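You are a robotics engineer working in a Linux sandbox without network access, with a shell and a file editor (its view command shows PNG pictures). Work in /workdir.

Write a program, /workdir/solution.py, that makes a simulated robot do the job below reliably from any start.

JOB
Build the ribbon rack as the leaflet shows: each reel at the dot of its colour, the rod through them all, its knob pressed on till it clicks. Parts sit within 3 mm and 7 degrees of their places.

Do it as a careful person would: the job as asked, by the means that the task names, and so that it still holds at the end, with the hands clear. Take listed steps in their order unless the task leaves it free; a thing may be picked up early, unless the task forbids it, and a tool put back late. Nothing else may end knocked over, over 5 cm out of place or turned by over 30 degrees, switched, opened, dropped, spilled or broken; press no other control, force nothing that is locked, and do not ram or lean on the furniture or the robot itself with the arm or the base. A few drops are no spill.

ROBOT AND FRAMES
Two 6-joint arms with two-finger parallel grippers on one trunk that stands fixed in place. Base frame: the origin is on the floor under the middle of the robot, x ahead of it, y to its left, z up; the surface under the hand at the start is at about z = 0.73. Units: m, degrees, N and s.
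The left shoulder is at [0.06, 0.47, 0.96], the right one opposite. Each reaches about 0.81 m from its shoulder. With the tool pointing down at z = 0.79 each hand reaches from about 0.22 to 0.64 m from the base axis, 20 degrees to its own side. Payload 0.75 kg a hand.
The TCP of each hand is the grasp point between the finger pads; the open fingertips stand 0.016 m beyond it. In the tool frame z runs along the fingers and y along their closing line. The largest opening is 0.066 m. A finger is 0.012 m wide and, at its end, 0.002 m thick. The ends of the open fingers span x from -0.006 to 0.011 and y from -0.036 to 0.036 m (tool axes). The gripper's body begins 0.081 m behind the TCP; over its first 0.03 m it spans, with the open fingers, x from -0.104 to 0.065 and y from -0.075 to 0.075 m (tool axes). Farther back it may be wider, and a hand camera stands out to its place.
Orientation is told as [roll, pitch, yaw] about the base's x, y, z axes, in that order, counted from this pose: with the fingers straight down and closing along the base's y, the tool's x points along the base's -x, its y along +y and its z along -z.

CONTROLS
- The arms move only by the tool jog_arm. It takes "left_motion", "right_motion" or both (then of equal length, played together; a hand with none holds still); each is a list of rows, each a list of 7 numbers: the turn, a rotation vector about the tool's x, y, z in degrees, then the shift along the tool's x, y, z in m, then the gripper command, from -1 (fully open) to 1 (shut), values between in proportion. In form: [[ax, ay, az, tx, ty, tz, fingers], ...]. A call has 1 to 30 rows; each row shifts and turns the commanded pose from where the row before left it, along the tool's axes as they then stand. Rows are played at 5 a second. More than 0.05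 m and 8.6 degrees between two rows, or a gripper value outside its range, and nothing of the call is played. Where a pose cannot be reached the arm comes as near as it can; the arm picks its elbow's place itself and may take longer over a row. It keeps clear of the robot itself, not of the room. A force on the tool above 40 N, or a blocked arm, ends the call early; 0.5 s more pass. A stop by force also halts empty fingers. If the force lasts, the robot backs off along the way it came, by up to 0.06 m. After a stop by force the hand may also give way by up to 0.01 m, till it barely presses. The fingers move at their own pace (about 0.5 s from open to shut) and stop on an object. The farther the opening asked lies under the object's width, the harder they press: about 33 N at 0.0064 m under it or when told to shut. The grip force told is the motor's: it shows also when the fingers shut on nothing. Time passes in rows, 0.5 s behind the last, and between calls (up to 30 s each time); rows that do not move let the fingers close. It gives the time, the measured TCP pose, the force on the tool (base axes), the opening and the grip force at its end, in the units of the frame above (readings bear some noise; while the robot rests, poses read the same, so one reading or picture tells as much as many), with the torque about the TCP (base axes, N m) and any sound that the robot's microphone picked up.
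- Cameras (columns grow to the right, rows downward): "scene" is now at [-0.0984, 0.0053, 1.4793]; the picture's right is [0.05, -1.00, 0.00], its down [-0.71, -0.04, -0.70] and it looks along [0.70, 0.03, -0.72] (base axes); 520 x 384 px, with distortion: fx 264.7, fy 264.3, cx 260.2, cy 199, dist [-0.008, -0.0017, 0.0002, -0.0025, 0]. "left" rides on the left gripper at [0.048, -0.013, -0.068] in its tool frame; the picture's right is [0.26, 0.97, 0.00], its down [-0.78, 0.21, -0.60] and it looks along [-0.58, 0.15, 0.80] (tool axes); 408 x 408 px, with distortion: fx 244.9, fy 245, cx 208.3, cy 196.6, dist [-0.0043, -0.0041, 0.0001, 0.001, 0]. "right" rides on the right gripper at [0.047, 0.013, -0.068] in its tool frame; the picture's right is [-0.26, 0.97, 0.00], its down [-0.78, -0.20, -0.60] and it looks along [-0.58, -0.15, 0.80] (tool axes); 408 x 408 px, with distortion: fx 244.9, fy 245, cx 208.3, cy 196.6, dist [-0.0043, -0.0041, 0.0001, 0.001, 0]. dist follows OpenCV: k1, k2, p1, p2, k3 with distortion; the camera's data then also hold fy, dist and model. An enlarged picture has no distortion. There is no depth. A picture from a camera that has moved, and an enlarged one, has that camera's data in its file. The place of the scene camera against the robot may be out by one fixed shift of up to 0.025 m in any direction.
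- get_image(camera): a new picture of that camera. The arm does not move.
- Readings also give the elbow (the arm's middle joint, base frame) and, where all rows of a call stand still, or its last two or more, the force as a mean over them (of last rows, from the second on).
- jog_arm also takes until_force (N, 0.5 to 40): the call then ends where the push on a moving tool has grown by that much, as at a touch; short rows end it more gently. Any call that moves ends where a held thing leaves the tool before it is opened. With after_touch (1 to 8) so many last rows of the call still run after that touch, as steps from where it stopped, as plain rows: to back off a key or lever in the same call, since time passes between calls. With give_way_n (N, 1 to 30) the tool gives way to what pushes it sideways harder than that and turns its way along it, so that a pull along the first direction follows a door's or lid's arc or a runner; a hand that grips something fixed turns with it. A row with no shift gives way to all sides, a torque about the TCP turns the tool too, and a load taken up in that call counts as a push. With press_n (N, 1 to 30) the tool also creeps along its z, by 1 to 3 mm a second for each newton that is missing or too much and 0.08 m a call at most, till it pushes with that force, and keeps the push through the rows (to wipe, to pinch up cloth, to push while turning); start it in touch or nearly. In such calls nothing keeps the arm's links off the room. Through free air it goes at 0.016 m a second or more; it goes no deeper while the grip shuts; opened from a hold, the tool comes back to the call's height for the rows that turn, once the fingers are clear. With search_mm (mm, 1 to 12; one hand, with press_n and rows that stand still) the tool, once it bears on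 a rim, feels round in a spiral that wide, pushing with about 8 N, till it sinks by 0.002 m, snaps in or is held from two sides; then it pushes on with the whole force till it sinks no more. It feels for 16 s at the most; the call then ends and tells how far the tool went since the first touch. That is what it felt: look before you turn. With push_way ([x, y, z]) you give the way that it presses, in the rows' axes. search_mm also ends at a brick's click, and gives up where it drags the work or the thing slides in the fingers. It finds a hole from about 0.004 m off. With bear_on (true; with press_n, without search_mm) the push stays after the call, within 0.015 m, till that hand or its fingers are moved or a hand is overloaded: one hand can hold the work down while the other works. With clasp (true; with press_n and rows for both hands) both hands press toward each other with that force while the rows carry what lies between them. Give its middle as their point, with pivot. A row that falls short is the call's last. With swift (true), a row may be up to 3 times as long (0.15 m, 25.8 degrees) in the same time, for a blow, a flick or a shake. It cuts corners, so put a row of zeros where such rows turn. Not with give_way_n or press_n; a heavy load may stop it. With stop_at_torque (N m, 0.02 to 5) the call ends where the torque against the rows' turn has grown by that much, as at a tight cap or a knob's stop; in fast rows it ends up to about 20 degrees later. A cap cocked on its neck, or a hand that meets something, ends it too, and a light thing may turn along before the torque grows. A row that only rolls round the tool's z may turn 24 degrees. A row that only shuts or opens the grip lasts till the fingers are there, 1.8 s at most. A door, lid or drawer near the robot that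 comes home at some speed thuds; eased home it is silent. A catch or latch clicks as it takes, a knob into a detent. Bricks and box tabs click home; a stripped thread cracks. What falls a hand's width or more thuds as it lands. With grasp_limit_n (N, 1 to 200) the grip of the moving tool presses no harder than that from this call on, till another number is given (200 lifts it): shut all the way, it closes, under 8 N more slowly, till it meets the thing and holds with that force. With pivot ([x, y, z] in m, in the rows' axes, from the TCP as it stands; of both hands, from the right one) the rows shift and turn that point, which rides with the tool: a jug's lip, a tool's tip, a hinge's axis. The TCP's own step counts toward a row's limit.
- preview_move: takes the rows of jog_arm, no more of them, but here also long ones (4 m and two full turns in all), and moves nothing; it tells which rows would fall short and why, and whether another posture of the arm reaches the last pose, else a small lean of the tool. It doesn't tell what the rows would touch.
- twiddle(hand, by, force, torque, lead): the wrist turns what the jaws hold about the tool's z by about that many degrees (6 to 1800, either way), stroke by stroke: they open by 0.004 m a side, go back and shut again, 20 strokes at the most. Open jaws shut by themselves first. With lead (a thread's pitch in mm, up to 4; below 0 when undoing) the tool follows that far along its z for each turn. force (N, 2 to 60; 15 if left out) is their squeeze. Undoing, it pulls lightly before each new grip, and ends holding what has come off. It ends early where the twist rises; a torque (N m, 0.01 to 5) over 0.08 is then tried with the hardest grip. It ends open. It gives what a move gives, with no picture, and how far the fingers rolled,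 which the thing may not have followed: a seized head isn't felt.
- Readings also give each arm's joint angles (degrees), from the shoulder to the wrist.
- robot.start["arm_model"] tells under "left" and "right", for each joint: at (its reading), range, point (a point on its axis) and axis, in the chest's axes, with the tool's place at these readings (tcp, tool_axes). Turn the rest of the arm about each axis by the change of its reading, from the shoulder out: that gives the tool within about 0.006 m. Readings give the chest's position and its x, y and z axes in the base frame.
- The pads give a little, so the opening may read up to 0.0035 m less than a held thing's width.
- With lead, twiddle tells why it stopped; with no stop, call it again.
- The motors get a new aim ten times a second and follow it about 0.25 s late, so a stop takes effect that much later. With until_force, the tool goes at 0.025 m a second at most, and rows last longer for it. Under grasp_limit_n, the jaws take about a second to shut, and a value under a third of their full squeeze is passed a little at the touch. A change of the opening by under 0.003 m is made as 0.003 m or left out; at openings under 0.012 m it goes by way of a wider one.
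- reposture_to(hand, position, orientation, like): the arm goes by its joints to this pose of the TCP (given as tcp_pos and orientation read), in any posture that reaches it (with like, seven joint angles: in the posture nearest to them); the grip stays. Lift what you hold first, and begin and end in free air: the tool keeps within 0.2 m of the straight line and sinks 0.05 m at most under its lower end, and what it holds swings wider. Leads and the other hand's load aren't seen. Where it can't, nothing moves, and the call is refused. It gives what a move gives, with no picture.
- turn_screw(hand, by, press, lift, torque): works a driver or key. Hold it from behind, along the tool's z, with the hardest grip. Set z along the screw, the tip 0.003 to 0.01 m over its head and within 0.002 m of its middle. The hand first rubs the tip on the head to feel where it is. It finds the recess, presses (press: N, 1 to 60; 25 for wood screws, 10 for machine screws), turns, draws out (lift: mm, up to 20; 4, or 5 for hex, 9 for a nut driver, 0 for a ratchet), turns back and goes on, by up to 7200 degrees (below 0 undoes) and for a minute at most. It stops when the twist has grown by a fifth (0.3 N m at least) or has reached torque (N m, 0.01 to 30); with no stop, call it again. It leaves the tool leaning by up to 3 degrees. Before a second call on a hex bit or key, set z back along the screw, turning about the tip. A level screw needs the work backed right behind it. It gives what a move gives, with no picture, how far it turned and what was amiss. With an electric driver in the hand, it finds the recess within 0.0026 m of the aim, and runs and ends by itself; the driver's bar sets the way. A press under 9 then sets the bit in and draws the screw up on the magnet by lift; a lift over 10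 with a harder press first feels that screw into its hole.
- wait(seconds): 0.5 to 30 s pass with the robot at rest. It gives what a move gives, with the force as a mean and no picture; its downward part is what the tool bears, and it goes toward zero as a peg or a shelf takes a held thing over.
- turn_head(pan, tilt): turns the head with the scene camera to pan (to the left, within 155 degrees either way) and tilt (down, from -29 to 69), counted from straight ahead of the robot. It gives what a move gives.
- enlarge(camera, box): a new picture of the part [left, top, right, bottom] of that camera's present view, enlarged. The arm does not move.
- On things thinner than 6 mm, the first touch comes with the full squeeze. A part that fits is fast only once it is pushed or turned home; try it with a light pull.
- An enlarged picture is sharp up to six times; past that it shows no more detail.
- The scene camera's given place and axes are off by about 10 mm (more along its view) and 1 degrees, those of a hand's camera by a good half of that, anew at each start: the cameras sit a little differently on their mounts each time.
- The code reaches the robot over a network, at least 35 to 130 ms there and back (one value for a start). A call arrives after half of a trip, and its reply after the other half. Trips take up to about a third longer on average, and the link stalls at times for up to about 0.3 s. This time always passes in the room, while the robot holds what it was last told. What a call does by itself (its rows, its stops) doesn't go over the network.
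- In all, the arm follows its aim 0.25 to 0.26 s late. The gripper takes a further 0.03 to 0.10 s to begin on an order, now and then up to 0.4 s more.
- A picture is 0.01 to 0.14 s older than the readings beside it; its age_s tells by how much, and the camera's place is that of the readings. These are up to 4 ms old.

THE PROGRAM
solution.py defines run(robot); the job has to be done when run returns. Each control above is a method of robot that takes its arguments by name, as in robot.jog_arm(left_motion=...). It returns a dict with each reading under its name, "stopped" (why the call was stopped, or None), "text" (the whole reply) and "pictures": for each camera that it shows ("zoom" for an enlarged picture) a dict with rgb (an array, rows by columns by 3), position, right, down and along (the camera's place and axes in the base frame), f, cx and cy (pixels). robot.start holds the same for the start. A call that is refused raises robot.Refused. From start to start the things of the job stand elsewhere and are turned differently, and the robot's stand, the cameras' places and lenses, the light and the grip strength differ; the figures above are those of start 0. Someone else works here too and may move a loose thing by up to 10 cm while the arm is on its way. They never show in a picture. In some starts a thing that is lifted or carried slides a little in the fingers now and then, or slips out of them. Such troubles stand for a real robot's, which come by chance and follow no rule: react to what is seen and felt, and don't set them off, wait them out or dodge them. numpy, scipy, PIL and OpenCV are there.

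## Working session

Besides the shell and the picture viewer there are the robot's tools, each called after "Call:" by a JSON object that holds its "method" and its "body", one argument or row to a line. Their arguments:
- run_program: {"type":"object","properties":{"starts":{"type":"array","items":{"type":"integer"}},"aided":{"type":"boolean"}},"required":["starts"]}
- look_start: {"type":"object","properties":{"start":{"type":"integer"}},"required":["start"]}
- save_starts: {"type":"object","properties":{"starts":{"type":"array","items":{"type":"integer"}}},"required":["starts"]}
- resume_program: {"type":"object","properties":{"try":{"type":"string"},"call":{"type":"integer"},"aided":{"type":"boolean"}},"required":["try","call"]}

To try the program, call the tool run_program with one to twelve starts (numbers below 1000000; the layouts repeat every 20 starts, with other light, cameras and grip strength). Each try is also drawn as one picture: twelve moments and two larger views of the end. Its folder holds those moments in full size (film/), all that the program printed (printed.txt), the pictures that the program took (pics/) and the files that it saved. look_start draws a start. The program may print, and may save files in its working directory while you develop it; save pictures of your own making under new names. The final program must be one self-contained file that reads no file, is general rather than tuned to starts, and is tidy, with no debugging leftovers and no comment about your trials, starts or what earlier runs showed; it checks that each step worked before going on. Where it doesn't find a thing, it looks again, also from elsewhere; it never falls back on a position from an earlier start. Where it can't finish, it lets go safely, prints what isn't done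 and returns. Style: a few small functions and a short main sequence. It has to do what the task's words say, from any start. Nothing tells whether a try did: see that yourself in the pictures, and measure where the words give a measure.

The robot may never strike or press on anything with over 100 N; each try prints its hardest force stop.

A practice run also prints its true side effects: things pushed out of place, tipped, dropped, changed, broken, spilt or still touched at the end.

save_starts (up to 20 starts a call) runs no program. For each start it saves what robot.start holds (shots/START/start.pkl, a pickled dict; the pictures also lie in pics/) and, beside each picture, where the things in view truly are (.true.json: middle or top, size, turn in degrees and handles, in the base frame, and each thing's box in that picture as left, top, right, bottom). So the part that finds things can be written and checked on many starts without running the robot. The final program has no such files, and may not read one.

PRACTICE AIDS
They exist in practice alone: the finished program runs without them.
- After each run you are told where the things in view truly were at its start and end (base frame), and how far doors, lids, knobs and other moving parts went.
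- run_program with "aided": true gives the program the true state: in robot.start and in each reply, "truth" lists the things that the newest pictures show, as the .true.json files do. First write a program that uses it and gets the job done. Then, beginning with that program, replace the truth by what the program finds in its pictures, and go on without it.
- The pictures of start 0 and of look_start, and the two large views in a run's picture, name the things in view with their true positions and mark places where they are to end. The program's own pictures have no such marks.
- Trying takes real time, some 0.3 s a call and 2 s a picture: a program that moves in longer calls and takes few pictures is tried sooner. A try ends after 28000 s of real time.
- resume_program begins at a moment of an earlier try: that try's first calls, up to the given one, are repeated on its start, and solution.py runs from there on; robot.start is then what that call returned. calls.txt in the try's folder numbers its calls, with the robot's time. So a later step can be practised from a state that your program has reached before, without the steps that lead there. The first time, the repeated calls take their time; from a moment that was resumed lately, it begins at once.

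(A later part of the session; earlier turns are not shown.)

```bash
cd /workdir && cat src/d_vision.py src/e_arm.py
```

```text
# ---------------------------------------------------------------- fitting the shapes to pictures

class View:
    """One picture, freed of distortion, and the camera body that took it."""

    def __init__(self, picture, camera):
        self.camera = camera
        self.f, self.centre = picture['f'], np.array([picture['cx'], picture['cy']])
        rgb = np.ascontiguousarray(picture['rgb'])
        if 'dist' in picture:
            lens = np.array([[self.f, 0, self.centre[0]], [0, picture['fy'], self.centre[1]], [0, 0, 1]])
            ideal = lens.copy()
            ideal[1, 1] = self.f
            maps = cv2.initUndistortRectifyMap(lens, np.array(picture['dist'], float), None, ideal,
                                               rgb.shape[1::-1], cv2.CV_32FC1)
            rgb = cv2.remap(rgb, *maps, cv2.INTER_CUBIC, borderMode=cv2.BORDER_REPLICATE)
        self.rgb = rgb.astype(np.float32)
        self.size = np.array(rgb.shape[1::-1])

    def project(self, points):
        """Pixels of points given in the camera's frame."""
        return self.f * points[..., :2] / np.maximum(points[..., 2:], 1e-3) + self.centre

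    def inside(self, pixels, margin=2):
        return ((pixels > margin) & (pixels < self.size - 1 - margin)).all(-1)

    def colours(self, pixels):
        flat = pixels.reshape(len(pixels), -1, 2).astype(np.float32)
        found = cv2.remap(self.rgb, flat[..., 0], flat[..., 1], cv2.INTER_LINEAR, borderMode=cv2.BORDER_REPLICATE)
        return found.reshape(pixels.shape[:-1] + (3,))

    def cast(self, bodies, pixels):
        return cast(bodies, self.camera.world, np.c_[(pixels - self.centre) / self.f, np.ones(len(pixels))])


class Camera(Body):
    """One of the robot's cameras; `carrier` is the pose that the readings give for what it rides on."""

    def __init__(self, robot, name, parent=None, carrier=np.eye(4)):
        picture = robot.get_image(camera=name)['pictures'][name]
        axes = Rotation.from_matrix(np.c_[picture['right'], picture['down'], picture['along']])
        given = pose(np.array(picture['position']) * 1000, axes.as_rotvec(degrees=True))
        super().__init__(name, (), parent, inverse(carrier) @ given)
        self.robot, self.given, self.first = robot, self.local, View(picture, self)

    def view(self):
        return View(self.robot.get_image(camera=self.name)['pictures'][self.name], self)

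    def close_view(self, point, width):
        """An enlarged picture of about this width round a point of the world."""
        point = carry(inverse(self.world), point)
        size = int(np.clip(width * self.first.f / np.linalg.norm(point), 70, 380))
        left, top = (int(c) for c in np.clip(self.first.project(point) - size / 2, 0, self.first.size - size))
        reply = self.robot.enlarge(camera=self.name, box=[left, top, left + size, top + size])
        return View(reply['pictures']['zoom'], self)


class Marks:
    """The points on the model's edges that a view should show, and where the picture has them."""

    def __init__(self, view, bodies, wanted, gap=4):
        self.view, self.bodies = view, bodies
        rows = np.vstack([self.candidates(n, body, gap) for n, body in enumerate(bodies) if body in wanted])
        owner, point, pixel, across, distance, line = (rows[:, 0].astype(int), rows[:, 1:4], rows[:, 4:6],
                                                      rows[:, 6:8], rows[:, 8], rows[:, 9] > 0)
        probes = pixel + across * np.array([0, -0.5, 0.5, -2.2, 2.2])[:, None, None]
        depth, paint, normal, _ = (a.reshape((5, len(rows)) + a.shape[1:])
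                                   for a in view.cast(bodies, probes.reshape(-1, 2)))
        seen = (depth[:3].max(0) > distance - 0.6) & (depth[0] > distance - 0.6)
        steady = (paint[1] == paint[3]) & (paint[2] == paint[4]) & (paint[1:3] != UNKNOWN).all(0)
        crease = (paint[1] == paint[2]) & ((normal[1] * normal[2]).sum(1) < 0.8)
        shows = np.where(line, (paint == MAT).all(0), (paint[1] != paint[2]) | crease)
        keep = seen & steady & shows
        self.owner, self.point, self.across, self.line = owner[keep], point[keep], across[keep], line[keep]
        self.sides = paint[1:3, keep]
        self.plain = ~self.line & (crease[keep] | np.isin(self.sides, (HOLE, DOT)).any(0))

    def candidates(self, number, body, gap):
        T = body.within(self.view.camera)
        sight = inverse(T)[:3, 3] - body.edges[:, :3]
        first, second = body.edges[:, 6:9], body.edges[:, 9:12]
        faces = (first * sight).sum(1) > 0, (second * sight).sum(1) > 0
        bend = (first * second).sum(1)
        edges = body.edges[(faces[0] != faces[1]) | (faces[0] & faces[1] & ((bend < 0.8) | (bend > 0.9999)))]
        at = carry(T, edges[:, :3])
        pixel = self.view.project(at)
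        along = self.view.project(at + edges[:, 3:6] @ T[:3, :3].T * 0.1) - pixel
        across = unit(along[:, ::-1] * (1, -1))
        long_enough = np.linalg.norm(along, axis=1) * at[:, 2] / self.view.f > 0.025
        rows = np.c_[np.full(len(at), number), edges[:, :3], pixel, across, np.linalg.norm(at, axis=1),
                     (edges[:, 6:9] * edges[:, 9:12]).sum(1) > 0.9999]
        rows = rows[self.view.inside(pixel, 4) & (at[:, 2] > 15) & long_enough]
        cell = np.floor(rows[:, 4:6] / (gap * (1 + rows[:, 9:10]))) @ (1, 4096)
        return rows[np.unique(cell * 64 + np.floor(np.abs(rows[:, 6]) * 3), return_index=True)[1]]

    def in_camera(self):
        frames = np.array([body.within(self.view.camera) for body in self.bodies])[self.owner]
        return np.einsum('nij,nj->ni', frames[:, :3, :3], self.point) + frames[:, :3, 3]

    def way(self):
        """The change of colour expected across each edge; brightness counts little, since shade alters it."""
        expected = PAINT_LOGS[self.sides[1]] - PAINT_LOGS[self.sides[0]]
        return unit(expected - 0.75 * expected.mean(1, keepdims=True))

    def search(self, reach):
        """Looks up to `reach` pixels to both sides of each point for an edge of the expected colours."""
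        pixel = self.view.project(self.in_camera())
        steps = np.arange(-2 * reach - 6, 2 * reach + 7) / 2
        line = pixel[:, None] + steps[:, None] * self.across[:, None]
        along = self.across[:, None, ::-1] * (1, -1)
        rgb = sum(self.view.colours(line + k * along) for k in (-1.2, 0, 1.2)) / 3
        log = np.log(rgb + 25)
        before, after = (log[:, 1:-11] + log[:, 3:-9]) / 2, (log[:, 9:-3] + log[:, 11:-1]) / 2
        way, change = self.way(), after - before
        score = np.einsum('nsc,nc->ns', change, way)
        score -= 0.5 * np.linalg.norm(hue(change) - hue(way)[:, None] * score[..., None], axis=2)
        slope = np.abs(np.einsum('nsc,nc->ns', rgb[:, 7:-5] - rgb[:, 5:-7], unit(
            change[np.arange(len(score)), score.argmax(1)])))
        plain_slope = np.linalg.norm(rgb[:, 7:-5] - rgb[:, 5:-7], axis=2)
        browner = np.where(self.sides[1] == BROWN, 1, -1)[:, None] * (change @ (0.5, -1, 0.5))
        alike = np.isin(self.sides, (WOOD, BROWN)).all(0) & ~self.plain
        score = np.where(alike[:, None], 1.5 * browner + 0.25 * np.abs(change.mean(2)), score)
        ridge = (log[:, 6:-6] - np.maximum(before, after)).mean(2) * 6
        score = np.where(self.plain[:, None], np.linalg.norm(log[:, 8:-4] - log[:, 4:-8], axis=2) * 0.6, score)
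        score = np.where(self.line[:, None], ridge, score)
        slope = np.where(self.plain[:, None], plain_slope, slope)
        slope = np.where(self.line[:, None], (2 * log[:, 6:-6] - before - after).mean(2), slope)
        steps = steps[6:-6]
        rows = np.arange(len(score))
        best = (score * (1 - 0.3 * (steps / reach) ** 2)).argmax(1)
        strength = score[rows, best]
        close = np.abs(np.arange(len(steps)) - best[:, None]) <= 3
        peak = np.where(close, slope, -np.inf).argmax(1)
        inner = np.clip(peak, 1, len(steps) - 2)
        a, b, c = (slope[rows, inner + k] for k in (-1, 0, 1))
        shift = steps[inner] + 0.5 * np.clip((a - c) / np.minimum(2 * (a - 2 * b + c), -1e-6), -1, 1)
        self.found = pixel + shift[:, None] * self.across
        self.weight = np.clip((strength - 0.06) / 0.15, 0, 1) * (peak == inner)
        self.weight *= np.where(self.plain, 0.4 * (reach <= 4), 1) * self.view.inside(self.found)

    def misses(self):
        return ((self.view.project(self.in_camera()) - self.found) * self.across).sum(1)

    def slopes(self, free):
        """How each miss changes as each free body shifts and turns in its own frame."""
        at = self.in_camera()
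        pull = np.c_[self.across, -(self.across * at[:, :2]).sum(1) / at[:, 2]] * self.view.f / at[:, 2:]
        blocks = []
        for body in free:
            T = body.within(self.view.camera)
            sign = np.array([b.rides_on(body) for b in self.bodies])[self.owner] * 1.0
            sign -= self.view.camera.rides_on(body)
            blocks.append(sign[:, None] * np.c_[pull @ T[:3, :3],
                                                np.radians(np.cross(at - T[:3, 3], pull) @ T[:3, :3])])
        return np.hstack(blocks)


def sweep(view, bodies, wanted, body, locals_, width):
    """Puts the body at the one of these local poses where the picture's contrasts fit best; returns the score."""
    marks = Marks(view, bodies, wanted, max(5, width))
    use = ~marks.plain & ~marks.line
    if use.sum() < 8:
        return 0.0
    use = np.flatnonzero(use)[::use.sum() // 400 + 1]
    at, across, way = marks.in_camera()[use], marks.across[use], marks.way()[use]
    T = body.parent.within(view.camera) if body.parent else inverse(view.camera.world)
    moves = T @ locals_ @ inverse(T @ body.local)
    if view.camera.rides_on(body):
        moves = np.linalg.inv(moves)
    log = cv2.GaussianBlur(np.log(view.rgb + 25), (0, 0), width * 0.6)
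    scores = []
    for chunk in np.array_split(moves, len(moves) // 500 + 1):
        pixel = view.project(at @ chunk[:, :3, :3].transpose(0, 2, 1) + chunk[:, None, :3, 3])
        after, before = (cv2.remap(log, (pixel + s * width * across).astype(np.float32), None, cv2.INTER_LINEAR)
                         for s in (1, -1))
        scores.append((np.tanh(((after - before) * way).sum(2) / 0.35) * view.inside(pixel, width)).mean(1))
    scores = np.concatenate(scores)
    body.local = np.array(locals_[scores.argmax()])
    return scores.max()


def hue(log):
    return log - log.mean(-1, keepdims=True)


class Fit:
    """Moves the free bodies, each within its given spread, till the model's edges lie on the pictures'."""

    def __init__(self, views, bodies, free, wanted=None, reaches=(12, 7, 4, 3)):
        self.free = list(free)
        start = [body.local.copy() for body in free]
        firmness = 1 / np.maximum(np.concatenate(list(free.values())), 1e-3) ** 2
        for reach in reaches:
            self.marks = [Marks(view, bodies, wanted or bodies, 6 if reach > 4 else 4) for view in views]
            self.marks = [m for m in self.marks if len(m.owner)]
            for m in self.marks:
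                m.search(reach)
            for scale in np.array([0.6, 0.35, 0.2, 0.15]) * reach:
                matrix = np.diag(firmness)
                vector = firmness * np.concatenate([twist(inverse(s) @ b.local) for s, b in zip(start, free)])
                for m in self.marks:
                    miss, slopes = m.misses(), m.slopes(self.free)
                    weight = m.weight / (1 + (miss / scale) ** 2) ** 2 / max(1, scale) ** 2
                    matrix += slopes.T @ (slopes * weight[:, None])
                    vector += slopes.T @ (miss * weight)
                for body, step in zip(free, -np.linalg.solve(matrix, vector).reshape(-1, 6)):
                    body.local = body.local @ pose(step[:3], step[3:])
        self.covariance = np.linalg.inv(matrix)

    def agreement(self, *bodies):
        """The share of these bodies' edge points that the pictures bear out, and their number."""
        good = total = 0
        for m in self.marks:
            mine = np.isin(m.owner, [n for n, b in enumerate(m.bodies) if b in bodies or not bodies]) & ~m.plain
            good += (mine & (m.weight > 0.3) & (np.abs(m.misses()) < 1.2)).sum()
            total += mine.sum()
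        return good / max(total, 1), total

    def denies(self, body):
        """Whether the pictures should show the body, and don't."""
        share, total = self.agreement(body)
        return share * total < 0.4 * total - 5


class Sighting:
    """A picture's colours set against those that the model expects, kept as they were when it was taken."""

    def __init__(self, view, bodies):
        self.view, self.back = view, inverse(view.camera.world)
        log = np.log(cv2.GaussianBlur(view.rgb, (0, 0), 0.7)[::2, ::2] + 25)
        pixels = 2.0 * np.argwhere(np.ones(log.shape[:2]))[:, ::-1]
        depth, paint, _, solid = view.cast(bodies, pixels)
        self.depth, self.paint, self.solid = (a.reshape(log.shape[:2]) for a in (depth, paint, solid))
        off = log[:, :, None] - PAINT_LOGS
        tints = [np.median(off[self.paint == p, p], 0) for p in (MAT, WOOD) if (self.paint == p).sum() > 200]
        off -= np.mean(tints or [0], 0)
        self.unlike = np.linalg.norm(off - 0.7 * off.mean(-1, keepdims=True), axis=-1)
        usual = np.take_along_axis(self.unlike, self.paint[..., None], 2)
        usual = np.minimum(np.minimum(usual, self.unlike[..., [BLACK]]), 0.45)
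        border = cv2.morphologyEx(self.paint.astype(np.uint8), cv2.MORPH_GRADIENT, np.ones((3, 3)))
        known = (self.paint > DOT) & (self.paint != BLACK) & (border == 0)
        self.evidence = np.clip((usual - self.unlike) / 0.15, -1, 1) * known[..., None]

    def support(self, skin, poses):
        """How well the picture bears out a part, given by points of its skin, at each of these poses."""
        T = (self.back @ poses).astype(np.float32)
        turns = T[:, :3, :3].transpose(0, 2, 1)
        at = skin[:, :3] @ turns + T[:, None, :3, 3]
        distance = np.linalg.norm(at, axis=2)
        facing = np.maximum(0, -(skin[:, 3:6] @ turns * at).sum(2) / distance)
        pixel = self.view.project(at)
        column, row = np.moveaxis(np.clip(pixel / 2 + 0.5, 0, self.view.size // 2 - 1).astype(int), 2, 0)
        shows = self.view.inside(pixel) & (distance < self.depth[row, column] + 3)
        return (facing * shows * self.evidence[row, column, skin[:, 6].astype(int)]).mean(1) * 4

    def hints(self, skin, turns):
        """Poses with these turns that put some point of the skin on a likely pixel, resting on what is behind it."""
        likely = np.maximum(self.evidence[..., np.unique(skin[:, 6]).astype(int)].max(2), 0) * (self.depth < 1500)
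        likely = (cv2.blur(likely, (3, 3)) ** 3 * likely).ravel() + 1e-9
        row, column = np.divmod(RANDOM.choice(len(likely), len(turns), p=likely / likely.sum()), self.depth.shape[1])
        eye = inverse(self.back)[:3, 3]
        rays = unit(np.c_[(2 * np.c_[column, row] - self.view.centre) / self.view.f, np.ones(len(row))]) @ self.back[:3, :3]
        points = skin[:200, :3] @ turns[:, :3, :3].transpose(0, 2, 1)
        chosen = points[np.arange(len(turns)), RANDOM.integers(200, size=len(turns))]
        height = chosen[:, 2] - points[..., 2].min(1)
        reach = np.minimum(self.depth[row, column], 1500) - height / np.maximum(-rays[:, 2], 0.2)
        poses = turns.copy()
        poses[:, :3, 3] = eye + rays * reach[:, None] - chosen
        return poses


# ---------------------------------------------------------------- the arms

UPPER_ARM, FOREARM, WRIST = np.array([60.0, 0, 300]), 300.0, 200.0
EASY_SPAN, FULL_OPENING = 585.0, 66.0
JOINT_LOW, JOINT_HIGH = np.array([-170, -98, 28, -168, 16, -168]), np.array([170, 66, 168, 168, 120, 168])
DEAD_BAND = np.array([0.28, 0.7, 0.4, 0.1, 0.1, 0.15])
STIFFNESS = np.array([1.42, 8.0, 6.5, 0.8, 1.6, 0.8])


def links(side, q):
    """The frames of the six joints and of the tool; side is 1 for the left arm and -1 for the right."""
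    frames = [pose((60, 470 * side, 960), (0, 0, -side * q[0]))]
    for at, axis, angle in (((0, 0, 0), Y, q[1]), (UPPER_ARM, Y, q[2]), (FOREARM * Z, -side * Z, q[3]),
                            ((0, 0, 0), Y, q[4]), ((0, 0, 0), -side * Z, q[5]), (WRIST * Z, Z, 0)):
        frames.append(frames[-1] @ pose(at, axis * angle))
    return frames


def joints_for(side, T):
    """Joint angles for one or many tool poses, and the distance from the shoulder to the wrist."""
    wrist = T[..., :3, 3] - WRIST * T[..., :3, 2] - (60, 470 * side, 960)
    upper, span = np.linalg.norm(UPPER_ARM), np.linalg.norm(wrist, axis=-1)
    bend = np.arccos(np.clip((span ** 2 - upper ** 2 - FOREARM ** 2) / (2 * upper * FOREARM), -1, 1))
    lean = np.arctan2(np.hypot(wrist[..., 0], wrist[..., 1]), wrist[..., 2])
    lean -= np.arctan2(FOREARM * np.sin(bend), upper + FOREARM * np.cos(bend))
    offset, swing = np.arctan2(UPPER_ARM[0], UPPER_ARM[2]), np.arctan2(wrist[..., 1], wrist[..., 0])
    R = Rotation.from_euler('yz', np.stack([lean + bend, swing], -1).reshape(-1, 2)).inv().as_matrix()
    R = R.reshape(T.shape[:-2] + (3, 3)) @ T[..., :3, :3]
    roll, spin = np.arctan2(R[..., 1, 2], R[..., 0, 2]), np.arctan2(R[..., 2, 1], -R[..., 2, 0])
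    pitch = np.arccos(np.clip(R[..., 2, 2], -1, 1))
    return np.degrees(np.stack([-side * swing, lean - offset, bend + offset, -side * roll, pitch, -side * spin], -1)), span


def jacobian(side, q):
    """Shift and turn of the tool, in its own frame, for a degree of each joint."""
    frames = links(side, q)
    back = inverse(frames[-1])
    columns = []
    for frame, axis in zip(frames, (-side * Z, Y, Y, -side * Z, Y, -side * Z)):
        local = back @ frame
        way = local[:3, :3] @ axis
        columns.append(np.r_[np.radians(np.cross(local[:3, 3], way)), way])
    return np.array(columns).T


def read_pose(reply, name):
    T = np.eye(4)
    T[:3, :3] = Rotation.from_euler('xyz', reply[name + '_orientation'], degrees=True).as_matrix()
    T[:3, 3] = np.array(reply[name + '_tcp_pos']) * 1000
    return T @ FINGERS_DOWN


def went_wrong(reply):
    return bool(reply['stopped']) or 'out of reach' in reply['text']


def jog(aims):
    """Plays rows of joint angles on one arm or both, and notices when a hand loses what it holds."""
    first = next(iter(aims))
    reply = first.robot.jog_arm(**{arm.name + '_motion': arm.rows(rows) for arm, rows in aims.items()})
    for arm in first, first.mate:
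        arm.take_reading(reply)
        if arm in aims:
            arm.aim = arm.q.copy() if went_wrong(reply) else np.array(aims[arm][-1])
    for arm in first, first.mate:
        if arm.held and (arm.opening < 2.5 or f'{arm.name} hand): the held thing left' in str(reply['stopped'])):
            lost, arm.held = arm.held, None
            raise Missing(lost)
    return reply


class Arm:
    """One arm. `hand` is where the hand truly is, from the readings and what the pictures have taught."""

    def __init__(self, robot, name, side, reading):
        self.robot, self.name, self.side = robot, name, side
        self.hand = Body('hand', palm_shape())
        self.fingers = [Body('finger', finger_shape(s), self.hand) for s in (-1, 1)]
        self.bodies = [self.hand] + self.fingers
        self.grasp, self.held, self.way, self.mate = Body('grasp', (), self.hand), None, None, None
        self.camera = Camera(robot, name, self.hand, read_pose(reading, name))
        self.limbs = [Body('limb', [box((-35, reach), (-35, 35), (-30, 330), 'unknown', 30)]) for reach in (95, 40)]
        self.errors = np.zeros(10)
        self.doubt = np.diag([1, 1, 1, 2, 2, 3, 20, 20, 3, 1.5]) ** 2
        self.rest, self.seen_at = np.zeros(6), np.eye(4)
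        self.width = FULL_OPENING
        self.take_reading(reading)
        self.aim = self.q.copy()

    @property
    def stand(self):
        return pose(self.errors[6:9], self.errors[9] * Z)

    def joints(self, T):
        """The readings at which the hand would truly be at T."""
        return joints_for(self.side, inverse(self.stand) @ T)[0] - self.errors[:6]

    def tool(self, q):
        return self.stand @ links(self.side, q + self.errors[:6])[-1]

    def strain(self, T):
        """A cost for one or many hand poses that grows toward the joints' limits."""
        q = self.joints(T)
        room = np.minimum(q - JOINT_LOW, JOINT_HIGH - q)
        return np.where(room.min(-1) > 0, (3 * np.exp(-room / (10, 10, 14, 10, 12, 10))).sum(-1), np.inf)

    def within_reach(self, T):
        """The pose, drawn toward the shoulder if the arm would be nearly stretched there, and within the joints' limits."""
        wrist = backed(T, WRIST)[:3, 3] - carry(self.stand, (60, 470 * self.side, 960))
        T = pose(unit(wrist) * min(0, EASY_SPAN - np.linalg.norm(wrist))) @ T
        return self.tool(np.clip(self.joints(T), JOINT_LOW, JOINT_HIGH))

    def take_reading(self, reply):
        self.q = joints_for(self.side, read_pose(reply, self.name))[0]
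        self.opening = reply[self.name + '_opening'] * 1000
        for finger, s in zip(self.fingers, (-1, 1)):
            finger.local = pose(s * self.opening / 2 * Y)
        self.reckon()

    def reckon(self):
        T = self.tool(self.q)
        distance, angle = apart(self.seen_at, T)
        rest = self.rest * np.exp(-(distance / 80) ** 2 - (angle / 25) ** 2)
        self.hand.local = T @ pose(rest[:3], rest[3:])
        for limb, frame in zip(self.limbs, links(self.side, self.q + self.errors[:6])[1:3]):
            limb.local = self.stand @ frame

    def error_terms(self):
        T = self.hand.local
        back = T[:3, :3].T
        stand = np.block([[back, (back @ np.radians(np.cross(Z, T[:3, 3])))[:, None]], [np.zeros((3, 3)), back[:, 2:]]])
        return np.c_[jacobian(self.side, self.q), stand]

    def spread(self):
        terms = self.error_terms()
        return np.sqrt(np.diag(terms @ self.doubt @ terms.T)) + (1.5, 1.5, 1.5, 0.5, 0.5, 0.5)

    def learn(self, covariance):
        """Takes the hand's pose, just fitted to a picture, into the model of the readings' errors."""
        terms = self.error_terms()
        noise = 4 * covariance + np.diag([1, 1, 1, 0.08, 0.08, 0.08])
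        gain = self.doubt @ terms.T @ np.linalg.inv(terms @ self.doubt @ terms.T + noise)
        self.errors += gain @ twist(inverse(self.tool(self.q)) @ self.hand.local)
        self.doubt -= gain @ terms @ self.doubt
        self.seen_at = self.tool(self.q)
        self.rest = twist(inverse(self.seen_at) @ self.hand.local)

    def rows(self, aims):
        poses = [links(self.side, q)[-1] for q in [self.aim, *aims]]
        steps = [twist(inverse(a) @ b) for a, b in zip(poses, poses[1:])]
        return [[*map(float, np.r_[s[3:], s[:3] / 1000]), 1 - 2 * float(self.width) / FULL_OPENING] for s in steps]

    def in_steps(self, aims):
        """The aims with more between them where a step is longer than a row may be."""
        out = [self.aim]
        for q in aims:
            before = out[-1]
            n = int(max(np.array(apart(links(self.side, before)[-1], links(self.side, q)[-1])) / (42, 7.5))) + 1
            out += [before + (q - before) * k / n for k in range(1, n + 1)]
        return out[1:]

    def play(self, aims):
        """Commands these joint angles, one row each; returns the reply."""
        aims = self.in_steps(aims)
        for first in range(0, len(aims), 30):
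            part = aims[first:first + 30]
            reply = jog({self: part})
            if went_wrong(reply):
                break
        return reply

    def lead(self, path):
        """The path with each joint commanded ahead by its dead band."""
        aims, lead = [], self.aim - self.q
        for before, q in zip([self.q, *path], path):
            lead = np.clip(np.clip(lead, -DEAD_BAND, DEAD_BAND) + 6 * (q - before), -DEAD_BAND, DEAD_BAND)
            aims.append(q + lead)
        return np.array(aims)

    def follow(self, path):
        """Moves through these joint angles in free air, and learns from where the joints come to rest."""
        start, aims = self.q, self.lead(path)
        reply = self.play(aims)
        if not went_wrong(reply):
            self.aim = self.aim - np.clip(path[-1] - self.q, -0.5, 0.5) * (np.abs(self.q - start) > 0.15) * 0.6
            self.aim = self.q + np.clip(self.aim - self.q, -3, 3)
        return reply

    def bend(self, force, point):
        """How far the joints must be commanded on to push with this force at this point."""
        back = inverse(self.hand.local)
        push, lever = back[:3, :3] @ force, carry(back, point)
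        J = jacobian(self.side, self.q)
        return (np.degrees(push @ J[:3]) + np.cross(lever, push) @ J[3:]) / 1000 / STIFFNESS

    def press(self, stations, point):
        """Goes through (pose, force, rows) stations, pushing at `point` with each station's force."""
        path, bends, here, bend = [], [], self.hand.local, np.zeros(6)
        for T, force, n in stations:
            after = self.bend(force, point)
            path += [between(here, T, k / n) for k in range(1, n + 1)]
            bends += [bend + (after - bend) * k / n for k in range(1, n + 1)]
            here, bend = T, after
        return self.play(self.lead(self.joints(np.array(path)) + self.q - self.joints(self.hand.local)) + bends)

    def settle(self, T, near=0.8, tries=6):
        """Steps to T till the readings agree with it; returns the distance left."""
        for _ in range(tries):
            if max(apart(self.hand.local, T)) < near:
                break
            self.glide(T, 6)
        return apart(self.hand.local, T)[0]

    def line(self, T, step):
        """Joint angles along the straight way to T, about `step` apart."""
        here = self.hand.local
        distance, angle = apart(here, T)
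        n = int(max(distance / step, angle / min(5, step / 2))) + 2
        return self.joints(np.array([between(here, T, k / n) for k in range(1, n + 1)])) + self.q - self.joints(here)

    def glide(self, T, step=10):
        return self.follow(self.line(T, step))

    def arc(self, start, end):
        """Joint angles along the joints' own way between two postures, easing in and out."""
        distance, angle = apart(self.tool(start), self.tool(end))
        n = int(max(distance / 22, angle / 5, np.abs(end - start).max() / 6)) + 2
        return start + np.outer(0.5 - 0.5 * np.cos(np.arange(1, n + 1) * np.pi / n), end - start)

    def set_fingers(self, width):
        self.width = width
        return self.play([self.aim] * 2)
```

```bash
cd /workdir && cat src/f_eyes.py src/g_plan.py
```

```text
# ---------------------------------------------------------------- looking

TRUNK = Body('trunk', [box((-200, 165), (-560, 560), (700, 835), 'unknown', 500)])

# How far a body may have shifted and turned along its own axes since it was last seen.
RESTING, SLIDING = [1.5, 1.5, 1.5, 1, 1, 1], [1.5, 1.5, 0, 0, 0, 0.7]
IN_HAND, STEADY = [1.5, 0.4, 1.5, 1, 2, 1], [0.5, 0.5, 0.5, 0.1, 0.1, 0.1]


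class Bench:
    """The robot, the kit and what is known of where everything is."""

    def __init__(self, robot):
        self.kit = Kit()
        reading = robot.wait(seconds=0.5)
        self.left, self.right = self.arms = Arm(robot, 'left', 1, reading), Arm(robot, 'right', -1, reading)
        self.left.mate, self.right.mate = self.right, self.left
        self.head = Camera(robot, 'scene')
        self.views, self.lost = [], []

    @property
    def things(self):
        return [thing for thing in self.kit.things if thing not in self.lost]

    @property
    def bodies(self):
        return [self.kit.table] + self.things + [body for arm in self.arms for body in arm.bodies + arm.limbs]

    def surroundings(self, *but):
        return Bulk([body for body in [TRUNK, self.kit.table] + self.things if body not in but])

    def find_mat(self):
        """Sweeps the head's picture for the mat; returns whether its edges bear the pose out."""
        kit, view = self.kit, self.head.view()
        fixed = [kit.mat, kit.holders]
        around = pose((400, 0, MAT_HEIGHT)) @ variations((160, 10), (200, 10), 0, 0, 0, (8, 4))
        sweep(view, [kit.table] + fixed, fixed, kit.mat, around, 4)
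        free = {kit.mat: [20, 20, 0, 0, 0, 3], self.head: [3, 3, 10, 1, 1, 1]}
        return Fit([view], [kit.table] + kit.things, free, fixed, (7, 4, 3)).agreement()[0] > 0.4

    def find_base(self):
        """Sweeps a closer picture for the base; returns whether its edges bear the pose out."""
        base, before = self.kit.base, self.kit.base.local
        rack = [thing for thing in self.things if thing.rides_on(base)]
        view = self.head.close_view(base.world[:3, 3], 650)
        Fit([view], self.bodies, {self.head: [1, 1, 1, 0.2, 0.2, 0.2]}, [self.kit.mat, self.kit.holders], (7, 4, 3))
        for shifts, turns, width in ((120, 5), (36, 4), 4), ((12, 1.5), (6, 1), 2.5):
            sweep(view, self.bodies, rack, base, base.local @ variations(shifts, shifts, 0, 0, 0, turns), width)
        share, total = Fit([view], self.bodies, {base: [5, 5, 0, 0, 0, 3]}, rack, (7, 4, 3)).agreement(base)
        if share < 0.65 or total < 40:
            base.local = before
        return base.local is not before

    def calibrate(self, arm, views):
        """Finds how the hand's camera sits from the outline of the fingers; returns whether they were clearly seen."""
        walls = [box((-900, 900), (-900, 900), (300, 310), 'white', 500), box((-310, -300), (-900, 900), (-900, 900), 'white', 500)]
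        scene, camera = arm.fingers + [Body('backdrop', walls, arm.hand)], arm.camera
        shifted, tries = variations((18, 2), (18, 2), (18, 2), 0, 0, 0) @ camera.given, []
        for view, width in product(views, (9, 5)):
            camera.local = camera.given
            sweep(view, scene, arm.fingers, camera, shifted, width)
            share, _ = Fit(views, scene, {camera: [6, 6, 6, 0.5, 0.5, 0.5]}, arm.fingers).agreement()
            contrast = sum(sweep(v, scene, arm.fingers, camera, camera.local[None], 2) for v in views)
            tries.append((contrast, share, camera.local))
        _, share, camera.local = max(tries, key=lambda t: t[0])
        return share > 0.7

    def look(self, arm, free={}, closely=()):
        """Fits the hand and the free things to a new picture and to close views, given as (camera, point, width)."""
        view, spread = arm.camera.view(), arm.spread()
        if spread[3:].max() > 1.5:
            turns = arm.camera.local @ variations(0, 0, 0, (10, 1), (10, 1), (6, 2)) @ inverse(arm.camera.local)
            sweep(view, self.bodies, self.things, arm.hand, arm.hand.local @ turns, 5)
        self.views = [view] + [camera.close_view(point, width) for camera, point, width in closely]
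        carriers = {arm.hand: spread, **{camera.parent or camera: STEADY for camera, _, _ in closely}}
        Fit(self.views, self.bodies, carriers, [thing for thing in self.things if thing is not arm.held], (12, 7))
        carriers[arm.hand] = np.minimum(spread, 2)
        fit = Fit(self.views, self.bodies, {**carriers, **free}, self.things, (7, 4, 3))
        for body in free:
            fit = self.regain(fit, {**carriers, **free}, body, arm.held if body is arm.grasp else body)
        if fit.agreement()[0] > 0.5:
            arm.learn(fit.covariance[:6, :6])
        else:
            arm.reckon()
        return fit

    def regain(self, fit, free, body, thing):
        """Sweeps for a thing that fits badly and may have slid, where it rests or in the fingers; returns the best fit."""
        share, total = fit.agreement(thing)
        if share > 0.45 or total < 20:
            return fit
        if body is thing:
            at = pose(carry(body.local, body.middle))
            slides = at @ variations((15, 1.5), (15, 1.5), 0, 0, 0, (12, 1.5)) @ inverse(at) @ body.local
        else:
            slides = variations((12, 1.5), 0, (12, 1.5), 0, (30, 2), 0) @ body.local
        before = [b.local for b in free]
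        tries = [(max(share + 0.2, 0.5), fit, before)]
        for view in self.views:
            sweep(view, self.bodies, [thing], body, slides, 3)
            fit = Fit(self.views, self.bodies, free, self.things, (7, 4, 3))
            share, found = fit.agreement(thing)
            tries.append((share * min(1, 1.5 * found / total), fit, [b.local for b in free]))
            restore(free, before)
        _, fit, best = max(tries, key=lambda t: t[0])
        restore(free, best)
        return fit

    def check(self, arm, free, closely=()):
        """Looks, and raises Missing if the base or another of the free things is not there."""
        before = [body.local for body in free]
        fit = self.look(arm, free, closely)
        for thing in self.things:
            if thing in free and fit.denies(thing):
                restore(free, before)
                raise Missing(thing)
        return fit


def restore(bodies, locals_):
    for body, local in zip(bodies, locals_):
        body.local = local


def likely_poses(part, skin, sightings, guesses):
    """The poses of a part that the sightings bear out best, from the guesses, from random hints and from their turnings."""
    to_middle, back = pose(part.middle), pose(-part.middle)
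    faces = poses_from(np.c_[np.zeros((24, 3)), Rotation.create_group('O').as_rotvec(degrees=True)])

    def support(poses, points):
        sunk = MAT_HEIGHT - 5 - (poses[:, 2, :3] @ skin[:60, :3].T).min(1) - poses[:, 2, 3]
        return sum(sighting.support(skin[:points], poses) for sighting in sightings) - np.maximum(sunk, 0) / 10

    def climb(poses):
        for scale in np.geomspace(6, 0.5, 14):
            steps = RANDOM.normal(size=(len(poses), 24, 6)) * (RANDOM.random((len(poses), 24, 6)) < 0.6)
            steps[:, 0] = 0
            steps *= scale * np.r_[1, 1, 1, np.full(3, 130 / part.size)]
            tries = poses[:, None] @ to_middle @ poses_from(steps.reshape(-1, 6)).reshape(-1, 24, 4, 4) @ back
            scores = support(tries.reshape(-1, 4, 4), int(150 + 150 / scale)).reshape(-1, 24)
            poses = tries[np.arange(len(poses)), scores.argmax(1)]
        return poses[np.argsort(-support(poses, 2000))]

    yaws = poses_from(np.outer(RANDOM.uniform(0, 360, 4000), np.eye(6)[5]))
    leans = poses_from(np.outer(np.maximum(RANDOM.uniform(-45, 45, 4000), 0), np.eye(6)[3]))
    seeds = np.vstack([sighting.hints(skin, yaws @ leans @ faces[RANDOM.integers(24, size=4000)]) for sighting in sightings])
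    poses = climb(np.vstack([guesses, distinct(part, seeds[np.argsort(-support(seeds, 60))[:600]], 40)]))
    turnings = distinct(part, poses, 3)[:, None] @ to_middle @ faces @ back
    return distinct(part, climb(distinct(part, turnings.reshape(-1, 4, 4), 72)), 6)


def distinct(part, poses, most):
    """The first of these poses, leaving out those that look like an earlier one."""
    kept = poses[:1]
    for T in poses[1:]:
        misses = (np.linalg.inv(kept) @ T)[:, None] @ part.turns
        alike = (np.trace(misses, axis1=2, axis2=3) > 3.9) & (np.linalg.norm(misses[..., :3, 3], axis=2) < 10)
        if not alike.any():
            kept = np.vstack([kept, [T]])
        if len(kept) == most:
            break
    return kept


def confirm(bench, part, skin, sightings, poses):
    """Fits the part's edges from each of these poses and keeps the best; returns whether it is beyond doubt."""
    tries = []
    for T in poses:
        part.local = inverse(part.parent.world) @ T
        share, total = Fit(bench.views, bench.bodies + [part], {part: [4, 4, 4, 4, 4, 4]}, [part]).agreement()
        support = np.mean([sighting.support(skin, part.world[None])[0] for sighting in sightings])
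        tries.append((share * total / (total + 30) + support, share, total, part.local))
    _, share, total, part.local = max(tries, key=lambda t: t[0])
    part.local = raised(part.local, max(0, -carry(part.local, part.corners)[:, 2].min()))
    return share > 0.5 and total > 30


# ---------------------------------------------------------------- choosing grips and ways

Way = namedtuple('Way', 'cost arm grip turn place landing')


@cache
def hand_bulks(opening):
    fingers = [Body('finger', finger_shape(s), local=pose(s * opening / 2 * Y)) for s in (-1, 1)]
    return Bulk(fingers), Bulk([Body('palm', palm_shape())])


def stance(arm, poses, opening, others):
    """The cost and the number of the best of these hand poses that is in reach and touches nothing."""
    fingers, palm = hand_bulks(opening)
    costs = np.where(poses[:, 2, 2] < -0.2, arm.strain(poses), np.inf) + 0.5 * np.abs(poses[:, 2, 1])
    best = np.inf, 0
    for k in np.argsort(costs):
        if costs[k] >= best[0]:
            break
        room = palm.gap(poses[k], others)
        if room > 2:
            room = min(room, 2.5 * fingers.gap(poses[k], others, 5))
        if room > 2 and costs[k] + 6 / room - 0.5 < best[0]:
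            best = costs[k] + 6 / room - 0.5, k
    return best


def first_leg(bench, part, goal, stops, grips, spare=()):
    """The first leg of the easiest way to the goal, by stops where the part changes hands or grips if need be."""
    others, places = bench.surroundings(part), [part, goal, *stops]
    holds = [(arm, grip, n >= len(grips)) for arm in bench.arms if not arm.held for n, grip in enumerate([*grips, *spare])]
    stances = np.array([[stance(arm, place.world @ part.turns @ grip.pose, grip.opening, others)
                         for arm, grip, _ in holds] for place in places])
    extra = [[np.inf if is_spare and place.parent is bench.kit.base else grip.cost + 1.5 for _, grip, is_spare in holds]
             for place in places]
    extra += np.array([[2.0 * (place.name == 'clearing')] for place in places])
    legs = stances[:, None, :, 0] + (stances[..., 0] + extra)[None]
    legs[:, 0] = np.inf
    to_go = np.where(np.arange(len(places)) == 1, 0, np.inf)
    for _ in range(4):
        to_go = np.minimum(to_go, (legs.min(2) + to_go).min(1))
    costs = legs[0] + to_go[:, None]
    place, hold = np.unravel_index(costs.argmin(), costs.shape)
    (arm, grip, _), (taking, setting) = holds[hold], part.turns[stances[[0, place], hold, 1].astype(int)]
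    return Way(costs.min(), arm, grip, taking, places[place], places[place].world @ setting @ grip.pose)


def clearings(bench, part):
    """Free places on the mat where the part can rest; the knob stands on its bore, and a plate may also lie."""
    kit = bench.kit
    bulk, others = Bulk([part], part.world), bench.surroundings(part, kit.mat, kit.table)
    tilts = {'end': (0, 90), 'divider': (0, 90), 'knob': (90,)}.get(part.name, (0,))
    turns = [turned(Z, yaw) @ turned(X, tilt) for tilt in tilts for yaw in range(0, 360, 45)]
    places = []
    for T in distinct(part, np.array(turns), len(turns)):
        middle, low = carry(T, part.middle), carry(T, part.corners)[:, 2].min()
        for x, y in [(-50, 0), *product((-105, 12), (-370, -290, -170, 170, 290, 370))]:
            place = Body('clearing', (), kit.mat, pose((x - middle[0], y - middle[1], -low)) @ T)
            if bulk.gap(place.world, others) >= 12 and (np.abs(carry(place.local, part.corners)) < (165, 440, 99)).all():
                places.append(place)
    return places


def plan(bench, part, goal, stops):
    """How to take the part next and where to set it; one that lies awkwardly goes by way of the mat."""
    way = first_leg(bench, part, goal, stops, part.grips)
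    if way.cost > 14:
        way = first_leg(bench, part, goal, stops + clearings(bench, part), part.grips, part.spare)
    if way.cost == np.inf:
        raise Stuck(f'no hand can bring the {part.name} to its place')
    return way


def clear_path(bench, arm, T):
    """Joint angles along the lowest way to T that keeps the hand and its load clear."""
    moving = arm.bodies + ([arm.held] if arm.held else [])
    hand, others = Bulk(moving, arm.hand.world), Bulk([b for b in bench.bodies + [TRUNK] if b not in moving + arm.limbs])
    needed = min(hand.gap(P, others, 20) for P in (arm.hand.local, T)) * 0.8
    paths = []
    for lift in (0, 25, 50, 80, 120, 170):
        stops = [raised(arm.hand.local, lift), raised(T, lift), T] if lift else [T]
        stops = [arm.q] + [arm.joints(arm.within_reach(P)) for P in stops]
        path = np.vstack([arm.arc(a, b) for a, b in zip(stops, stops[1:])])
        room = min(hand.gap(arm.tool(q), others, 20) for q in np.vstack([path, (path[1:] + path[:-1]) / 2]))
        paths.append((room, path))
        if room >= needed:
            break
    return max(paths, key=lambda path: path[0])[1]
```

```bash
cd /workdir && cat src/h_moves.py
```

```text
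# ---------------------------------------------------------------- moving the hands

def travel(bench, arm, T):
    """Moves the hand to T, or as near as it reaches."""
    T = arm.within_reach(T)
    for _ in range(3):
        if max(apart(arm.hand.local, T)) > 14:
            arm.follow(clear_path(bench, arm, T))
    if max(apart(arm.hand.local, T)) > 25:
        raise Stuck(f'the {arm.name} hand is held up')


def travel_both(bench, targets):
    """Moves each hand to its target; the one that withdraws farther to its own side goes first."""
    for arm in sorted(targets, key=lambda arm: (arm.hand.local - targets[arm])[1, 3] * arm.side):
        travel(bench, arm, targets[arm])


def beside(bench, arm, y):
    """A post for the idle hand on its own side, with its camera on the place y along the base."""
    return bench.kit.base.world @ post((-10, y + arm.side * 215, 135), -arm.side * 90, 20)


def lift(arm, height):
    arm.glide(raised(arm.hand.local, 16), 4)
    arm.glide(arm.within_reach(raised(arm.hand.local, height - 16)), 10)


def rise(bench):
    """Takes both hands straight up till they are above everything on the mat."""
    for arm in bench.arms:
        arm.width = 0 if arm.held else max(arm.width, 20)
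        if arm.hand.local[2, 3] < MAT_HEIGHT + 110:
            lift(arm, MAT_HEIGHT + 130 - arm.hand.local[2, 3])
        arm.width = 0 if arm.held else FULL_OPENING


def step_aside(bench, x=-40, y=300):
    travel_both(bench, {arm: bench.kit.mat.world @ post((x, arm.side * y, 170), -arm.side * 40, 20) for arm in bench.arms})


def grasp(bench, part, way):
    """Closes the hand on the part, while the other hand, if empty, goes to watch the place it is meant for."""
    arm, idle, base = way.arm, way.arm.mate, bench.kit.base
    free = {part: RESTING, base: SLIDING}

    def target():
        return part.world @ way.turn @ way.grip.pose

    arm.width = min(way.grip.opening + 20, FULL_OPENING)
    targets = {arm: raised(backed(target(), 35), 30)}
    if not idle.held:
        ys = [(inverse(base.world) @ T)[1, 3] for T in (targets[arm], way.place.world)]
        idle.width, targets[idle] = FULL_OPENING, beside(bench, idle, max(ys, key=lambda y: y * idle.side))
    travel_both(bench, targets)
    if not idle.held:
        bench.check(idle, {base: SLIDING})
    bench.check(arm, free)
    others, roomy = bench.surroundings(), min(way.grip.opening + 10, FULL_OPENING)
    arm.width = max(roomy, way.grip.opening, key=lambda width: round(hand_bulks(width)[0].gap(target(), others, 4)))
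    for _ in range(3):
        arm.glide(backed(target(), 28), 10)
        bench.check(arm, free)
        arm.settle(backed(target(), 26), 1.5)
        arm.glide(backed(target(), 12), 6)
        arm.settle(backed(target(), 11), 2.2, 2)
        arm.glide(target(), 6)
        if arm.settle(target(), 1.2, 3) < 3.5:
            break
    else:
        arm.glide(backed(target(), 32), 6)
        raise Missing(part)
    arm.set_fingers(0)
    arm.way = way
    if abs(arm.opening - way.grip.across) > 3.5:
        let_go(arm)
        raise Missing(part)


def take(bench, part, way):
    grasp(bench, part, way)
    bench.look(way.arm, {part: RESTING, bench.kit.base: SLIDING})
    way.arm.held, way.arm.grasp.local = part, np.eye(4)
    part.ride_on(way.arm.grasp)


def let_go(arm):
    arm.held = None
    arm.set_fingers(arm.way.grip.opening)
    arm.glide(backed(arm.hand.local, 32), 6)


@contextmanager
def holding(bench, thing, way):
    """Holds a thing that stays on what it rests on."""
    grasp(bench, thing, way)
    try:
        yield
    finally:
        let_go(way.arm)


# ---------------------------------------------------------------- fitting the parts

class Delivery:
    """A held part on its way to a place, which it enters from a vantage along that vantage's longest axis."""

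    def __init__(self, bench, arm, place):
        self.bench, self.arm, self.place, self.part, self.base = bench, arm, place, arm.held, bench.kit.base
        self.lower, self.vantage = LOWERING[self.part.name if place.parent is self.base else 'mat']
        self.axis = np.abs(self.vantage) == np.abs(self.vantage).max()
        self.axes = place.local[:3, :3] if place.parent is self.base else np.eye(3)
        poses = place.world @ self.part.turns @ arm.hand.within(self.part)
        cost, k = stance(arm, poses, arm.way.grip.opening, bench.surroundings(self.part))
        if cost == np.inf:
            k = np.argmin([sum(apart(T, arm.way.landing)) for T in poses])
        self.part.local = self.part.local @ inverse(self.part.turns[k])

    def hand(self, at=(0, 0, 0), offset=np.eye(4)):
        """The hand's pose that holds the part this far from its place."""
        return self.place.parent.world @ pose(self.axes @ at) @ self.place.local @ offset @ self.arm.hand.within(self.part)

    def miss(self, point=(0, 0, 0)):
        """How far a point of the part is from its place."""
        return carry(self.part.within(self.place.parent) - self.place.local, point) @ self.axes

    def look(self, point=(0, 0, 20), overhead=False):
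        cameras = [self.arm.mate.camera] + [self.bench.head] * overhead
        closely = [(camera, carry(self.part.world, point), 140) for camera in cameras]
        return self.bench.check(self.arm, {self.arm.grasp: IN_HAND, self.base: SLIDING}, closely)

    def seated(self):
        self.look()
        return self.part.sits(self.place, 2.2, 6)

    def force(self, *along_place):
        return self.place.world[:3, :3] @ along_place

    def back_off(self):
        self.arm.glide(self.hand(self.axis * self.vantage), 5)

    def attempt(self):
        """Tries once to bring the part into its place; draws it back if that fails."""
        travel(self.bench, self.arm, self.hand(self.vantage))
        done = False
        try:
            self.look(overhead=True)
            done = self.lower(self)
        finally:
            if not done:
                self.back_off()
        return done


def lower_on_mat(job):
    job.arm.glide(job.hand((0, 0, 14)), 8)
    job.look()
    job.arm.settle(job.hand((0, 0, 7)), 1.0, 3)
    job.arm.glide(job.hand((0, 0, -1.5)), 3)
    job.look()
    return job.miss()[2] < 1.5 and job.part.sits(job.place, 8, 4)


def lower_plate(job):
    """Dips one lower corner into the slot, draws it to the slot's corner and stands the plate up."""
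    arm, s = job.arm, job.arm.side

    def at(x, y, z, lean, tip):
        corner = turned(X, -s * lean) @ turned(Y, -tip) @ pose((22, -3 * s, 0))
        return job.hand((x - 22.3, s * (3.3 - y), BASE_TOP - SLOT_FLOOR + z), corner)

    arm.glide(at(3, 1.5, 10, 7, 7), 8)
    job.look()
    arm.settle(at(3, 1.5, 2.5, 7, 7))
    stations = [((3, 1.5, -1, 7, 7), (0, 0, -2.2), 3), ((2, -0.5, -2.5, 7, 7), (0, 2.2, -2.2), 4),
                ((0, 0, -5, 3, 6), (-3, 1.5, -3), 4), ((0, 0, -6, 0, 0), (-3, 1.5, -4.5), 5),
                ((0.3, 0.3, -12, 0, 0), (0, 0, -6), 5), ((0.3, 0.3, -12, 0, 0), (0, 0, -3), 2)]
    arm.press([(at(*p), job.force(f[0], s * f[1], f[2]), n) for p, f, n in stations], job.part.world[:3, 3])
    return job.seated()


def lower_reel(job):
    arm = job.arm
    arm.glide(job.hand((0, 0, 50)), 8)
    job.look((0, 0, 0))
    arm.settle(job.hand((0, 0, 45)), 0.7)
    arm.glide(job.hand((0, 0, 34)), 4)
    if job.miss()[2] < 38:
        arm.glide(job.hand((0, 0, 12)), 5)
        job.look((0, 0, 0))
        arm.glide(job.hand((0, 0, -0.5)), 3)
    return job.seated()


def lower_rail(job):
    """Lowers the rail onto its pins, and rubs it round on their tips if they miss the holes."""
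    arm, far = job.arm, (0, -102 * job.arm.side, 0)
    arm.glide(job.hand((0, 0, 22)), 8)
    job.look(far)
    arm.settle(job.hand((0, 0, 15)), 0.7)
    job.look(far)
    arm.settle(job.hand((0, 0, 14)), 0.7, 3)
    arm.glide(job.hand((0, 0, 5)), 3)
    if job.miss()[2] > 7.5:
        circle = [(3 * np.cos(a), 3 * np.sin(a), 7) for a in np.arange(7) * np.pi / 3] + [(0, 0, 5)]
        arm.press([(job.hand(at), job.force(0, 0, -1), 2) for at in circle], job.part.world[:3, 3])
    if job.miss()[2] < 8.5:
        arm.glide(job.hand((0, 0, -1)), 3)
    job.look(far)
    return (np.abs([job.miss((0, y, 0)) for y in (-102, 102)]) < (4.5, 4.5, 8)).all()


def thread_rod(job):
    """Leads the tip through one plate after the other, and tries again a little aside where it meets one."""
    bench, arm, watcher, s = job.bench, job.arm, job.arm.mate, job.arm.side
    for k in range(7):
        touch, middle = slot_y(k) - 2 - ROD_TIP, (0, 90 - 25 * k, 0)
        if k in (0, 2):
            travel(bench, watcher, beside(bench, watcher, 30 * s) if k else job.base.world @ post((15, 10 * s, 170), 90 * s, 5))
            bench.look(watcher)
        for x, z in ((0, 0), (0, 0), (0, 2), (0, -2), (2, 0), (-2, 0)):
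            if k == 0 or job.miss()[1] > touch - 8:
                arm.glide(job.hand((x, touch - 10, z + 1.5)), 5)
                job.look(middle, True)
                arm.settle(job.hand((x, touch - 4, z + 1.5)), 1.0, 3)
                job.look(middle, True)
            arm.glide(job.hand((x, touch + 9, z + 1.5)), 3)
            job.look(middle, True)
            if job.miss()[1] > touch + 5:
                break
        else:
            return False
    arm.glide(job.hand((0, 1, 1)), 3)
    job.look()
    return job.miss()[1] > -3


def press_on_knob(job):
    """Slips the knob over the rod's tip, with the other hand behind the rod's head, and presses till it clicks."""
    bench, arm, knob, rod = job.bench, job.arm, job.part, job.bench.kit.rod
    backing = first_leg(bench, rod, Body('place', (), job.base, rod.within(job.base)), (), BACKING_GRIPS)
    if backing.cost == np.inf:
        raise Stuck("no hand can back the rod's head")
    with holding(bench, rod, backing):
        arm.glide(job.hand((0, 24, 0)), 8)
        job.look((0, -10, 0), True)
        arm.settle(job.hand((0, 18, 1)), 0.7)
        arm.glide(job.hand((0, 1, 1)), 2)
        job.look((0, -10, 0), True)
        for push in (14, 19, 24, 30, 35, 39) if knob.within(rod)[1, 3] < ROD_TIP + 2 else ():
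            rests = {a: a.aim for a in bench.arms}
            bends = {a: a.bend(job.force(0, -push if a is arm else push, 0), knob.world[:3, 3]) for a in bench.arms}
            replies = [jog({a: rests[a] + np.outer((0.31, 0.62, 1), bends[a]) for a in bench.arms}),
                       jog({a: np.linspace(a.aim, rests[a], 4)[1:] for a in bench.arms})]
            knob.clicked = any(sound in str(reply.get('heard')) for reply in replies for sound in ('snap', 'click'))
            if knob.clicked:
                break
    return knob.clicked


LOWERING = {'end': (lower_plate, (0, 0, 70)), 'divider': (lower_plate, (0, 0, 70)), 'reel': (lower_reel, (0, 0, 68)),
            'rail': (lower_rail, (0, 0, 55)), 'rod': (thread_rod, (0, -262, 15)), 'knob': (press_on_knob, (0, 40, 20)),
            'mat': (lower_on_mat, (0, 0, 45))}


def put(bench, arm, place):
    """Carries the held part to the place, lets go of it once it sits there and sees that it stays."""
    job = Delivery(bench, arm, place)
    if np.abs(job.miss()[~job.axis]).max() < 4 and job.part.sits(place, np.inf, 10):
        job.back_off()
    else:
        lift(arm, 45)
    if not any(job.attempt() for _ in range(4)):
        raise Stuck(f'the {job.part.name} would not go into its place')
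    job.part.ride_on(place.parent)
    let_go(arm)
    bench.check(arm, {job.part: RESTING, job.base: SLIDING}, [(arm.mate.camera, job.part.world[:3, 3], 140)])


def set_aside(bench, arm):
    """Puts the held part down on the free place of the mat that the hand reaches best."""
    part, others = arm.held, bench.surroundings(arm.held)
    places = clearings(bench, part)
    costs = [stance(arm, place.world @ part.turns @ arm.hand.within(part), arm.way.grip.opening, others)[0]
             + apart(place.world, part.world)[0] / 200 for place in places]
    if min(costs, default=np.inf) == np.inf:
        raise Stuck(f'there is no place to put the {part.name} down')
    place = places[np.argmin(costs)]
    travel(bench, arm.mate, beside(bench, arm.mate, arm.mate.side * max(0, arm.mate.side * place.local[1, 3])))
    put(bench, arm, place)


def draw_base(bench):
    """Draws the base by one of its wedges to where both hands reach all of it well."""
    base = bench.kit.base
    for leeway in (1.3, 1, 1, 1):
        x, y, _, _, _, yaw = twist(base.local)
        if (np.abs([x - 56, y, yaw]) < leeway * np.array([14, 25, 6])).all():
            return
        goal = Body('place', (), bench.kit.mat, pose((54, np.clip(y, -12, 12), 0)))
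        dx, dy, _, _, _, turn = twist(goal.within(base))
        drag = 6 * unit(np.array([dx, dy, np.radians(turn) * 75])) * (1, 1, 75)
        grips = [grip((-19, y, 36.5), 0, 0, t, (22, 32), abs(drag[2] + 19 * drag[1] + y * drag[0]) / 60)
                 for y in slot_y(np.arange(6) + 0.5) for t in (20, 30, 40, 48)]
        way = first_leg(bench, base, goal, (), grips)
        if way.cost == np.inf:
            return
        with holding(bench, base, way):
            force = base.world[:3, :3] @ np.r_[drag[:2], 0]
            start, end = way.arm.hand.local, goal.world @ way.arm.hand.within(base)
            way.arm.press([(start, force, 3), (end, force, 18), (end, 0 * force, 3)], start[:3, 3])
            base.local = goal.local
        locate_base(bench)


# ---------------------------------------------------------------- finding what has gone astray

def locate_base(bench):
    for x, y in ((-40, 300), (-100, 380), (30, 400)):
        step_aside(bench, x, y)
        if bench.find_base():
            return
    raise Stuck('the base was not found')


def locate_part(bench, part):
    """Looks for a part with all three cameras, from one side after the other, till they agree on its pose."""
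    part.ride_on(bench.kit.mat)
    skin, sightings, poses = part.skin(), [], part.world[None]
    point = np.r_[carry(part.world, part.middle)[:2], MAT_HEIGHT + 20]
    for swing in (0, 30, -30, 0):
        headings = {arm: np.degrees(np.arctan2(point[1] - 470 * arm.side, point[0] - 60)) + swing for arm in bench.arms}
        travel_both(bench, {arm: pose(point, heading * Z) @ post((-170, 0, 140), 0, 10) for arm, heading in headings.items()})
        bench.look(bench.right)
        for width in (1000, part.size + 90):
            bench.look(bench.left, {}, [(camera, point, width) for camera in (bench.head, bench.left.camera, bench.right.camera)])
            sightings += [Sighting(view, bench.bodies) for view in bench.views[1:]]
            poses = likely_poses(part, skin, sightings, poses)
            point = carry(poses[0], part.middle)
        if confirm(bench, part, skin, sightings, poses):
            return
    raise Stuck(f'the {part.name} was not found')


def recover(bench):
    """Finds all that is lost, and frees the hands."""
    if bench.lost:
        rise(bench)
    if bench.kit.base in bench.lost:
        bench.lost.remove(bench.kit.base)
        locate_base(bench)
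    for part in list(bench.lost):
        locate_part(bench, part)
        bench.lost.remove(part)
    for arm in bench.arms:
        if arm.held:
            set_aside(bench, arm)
```

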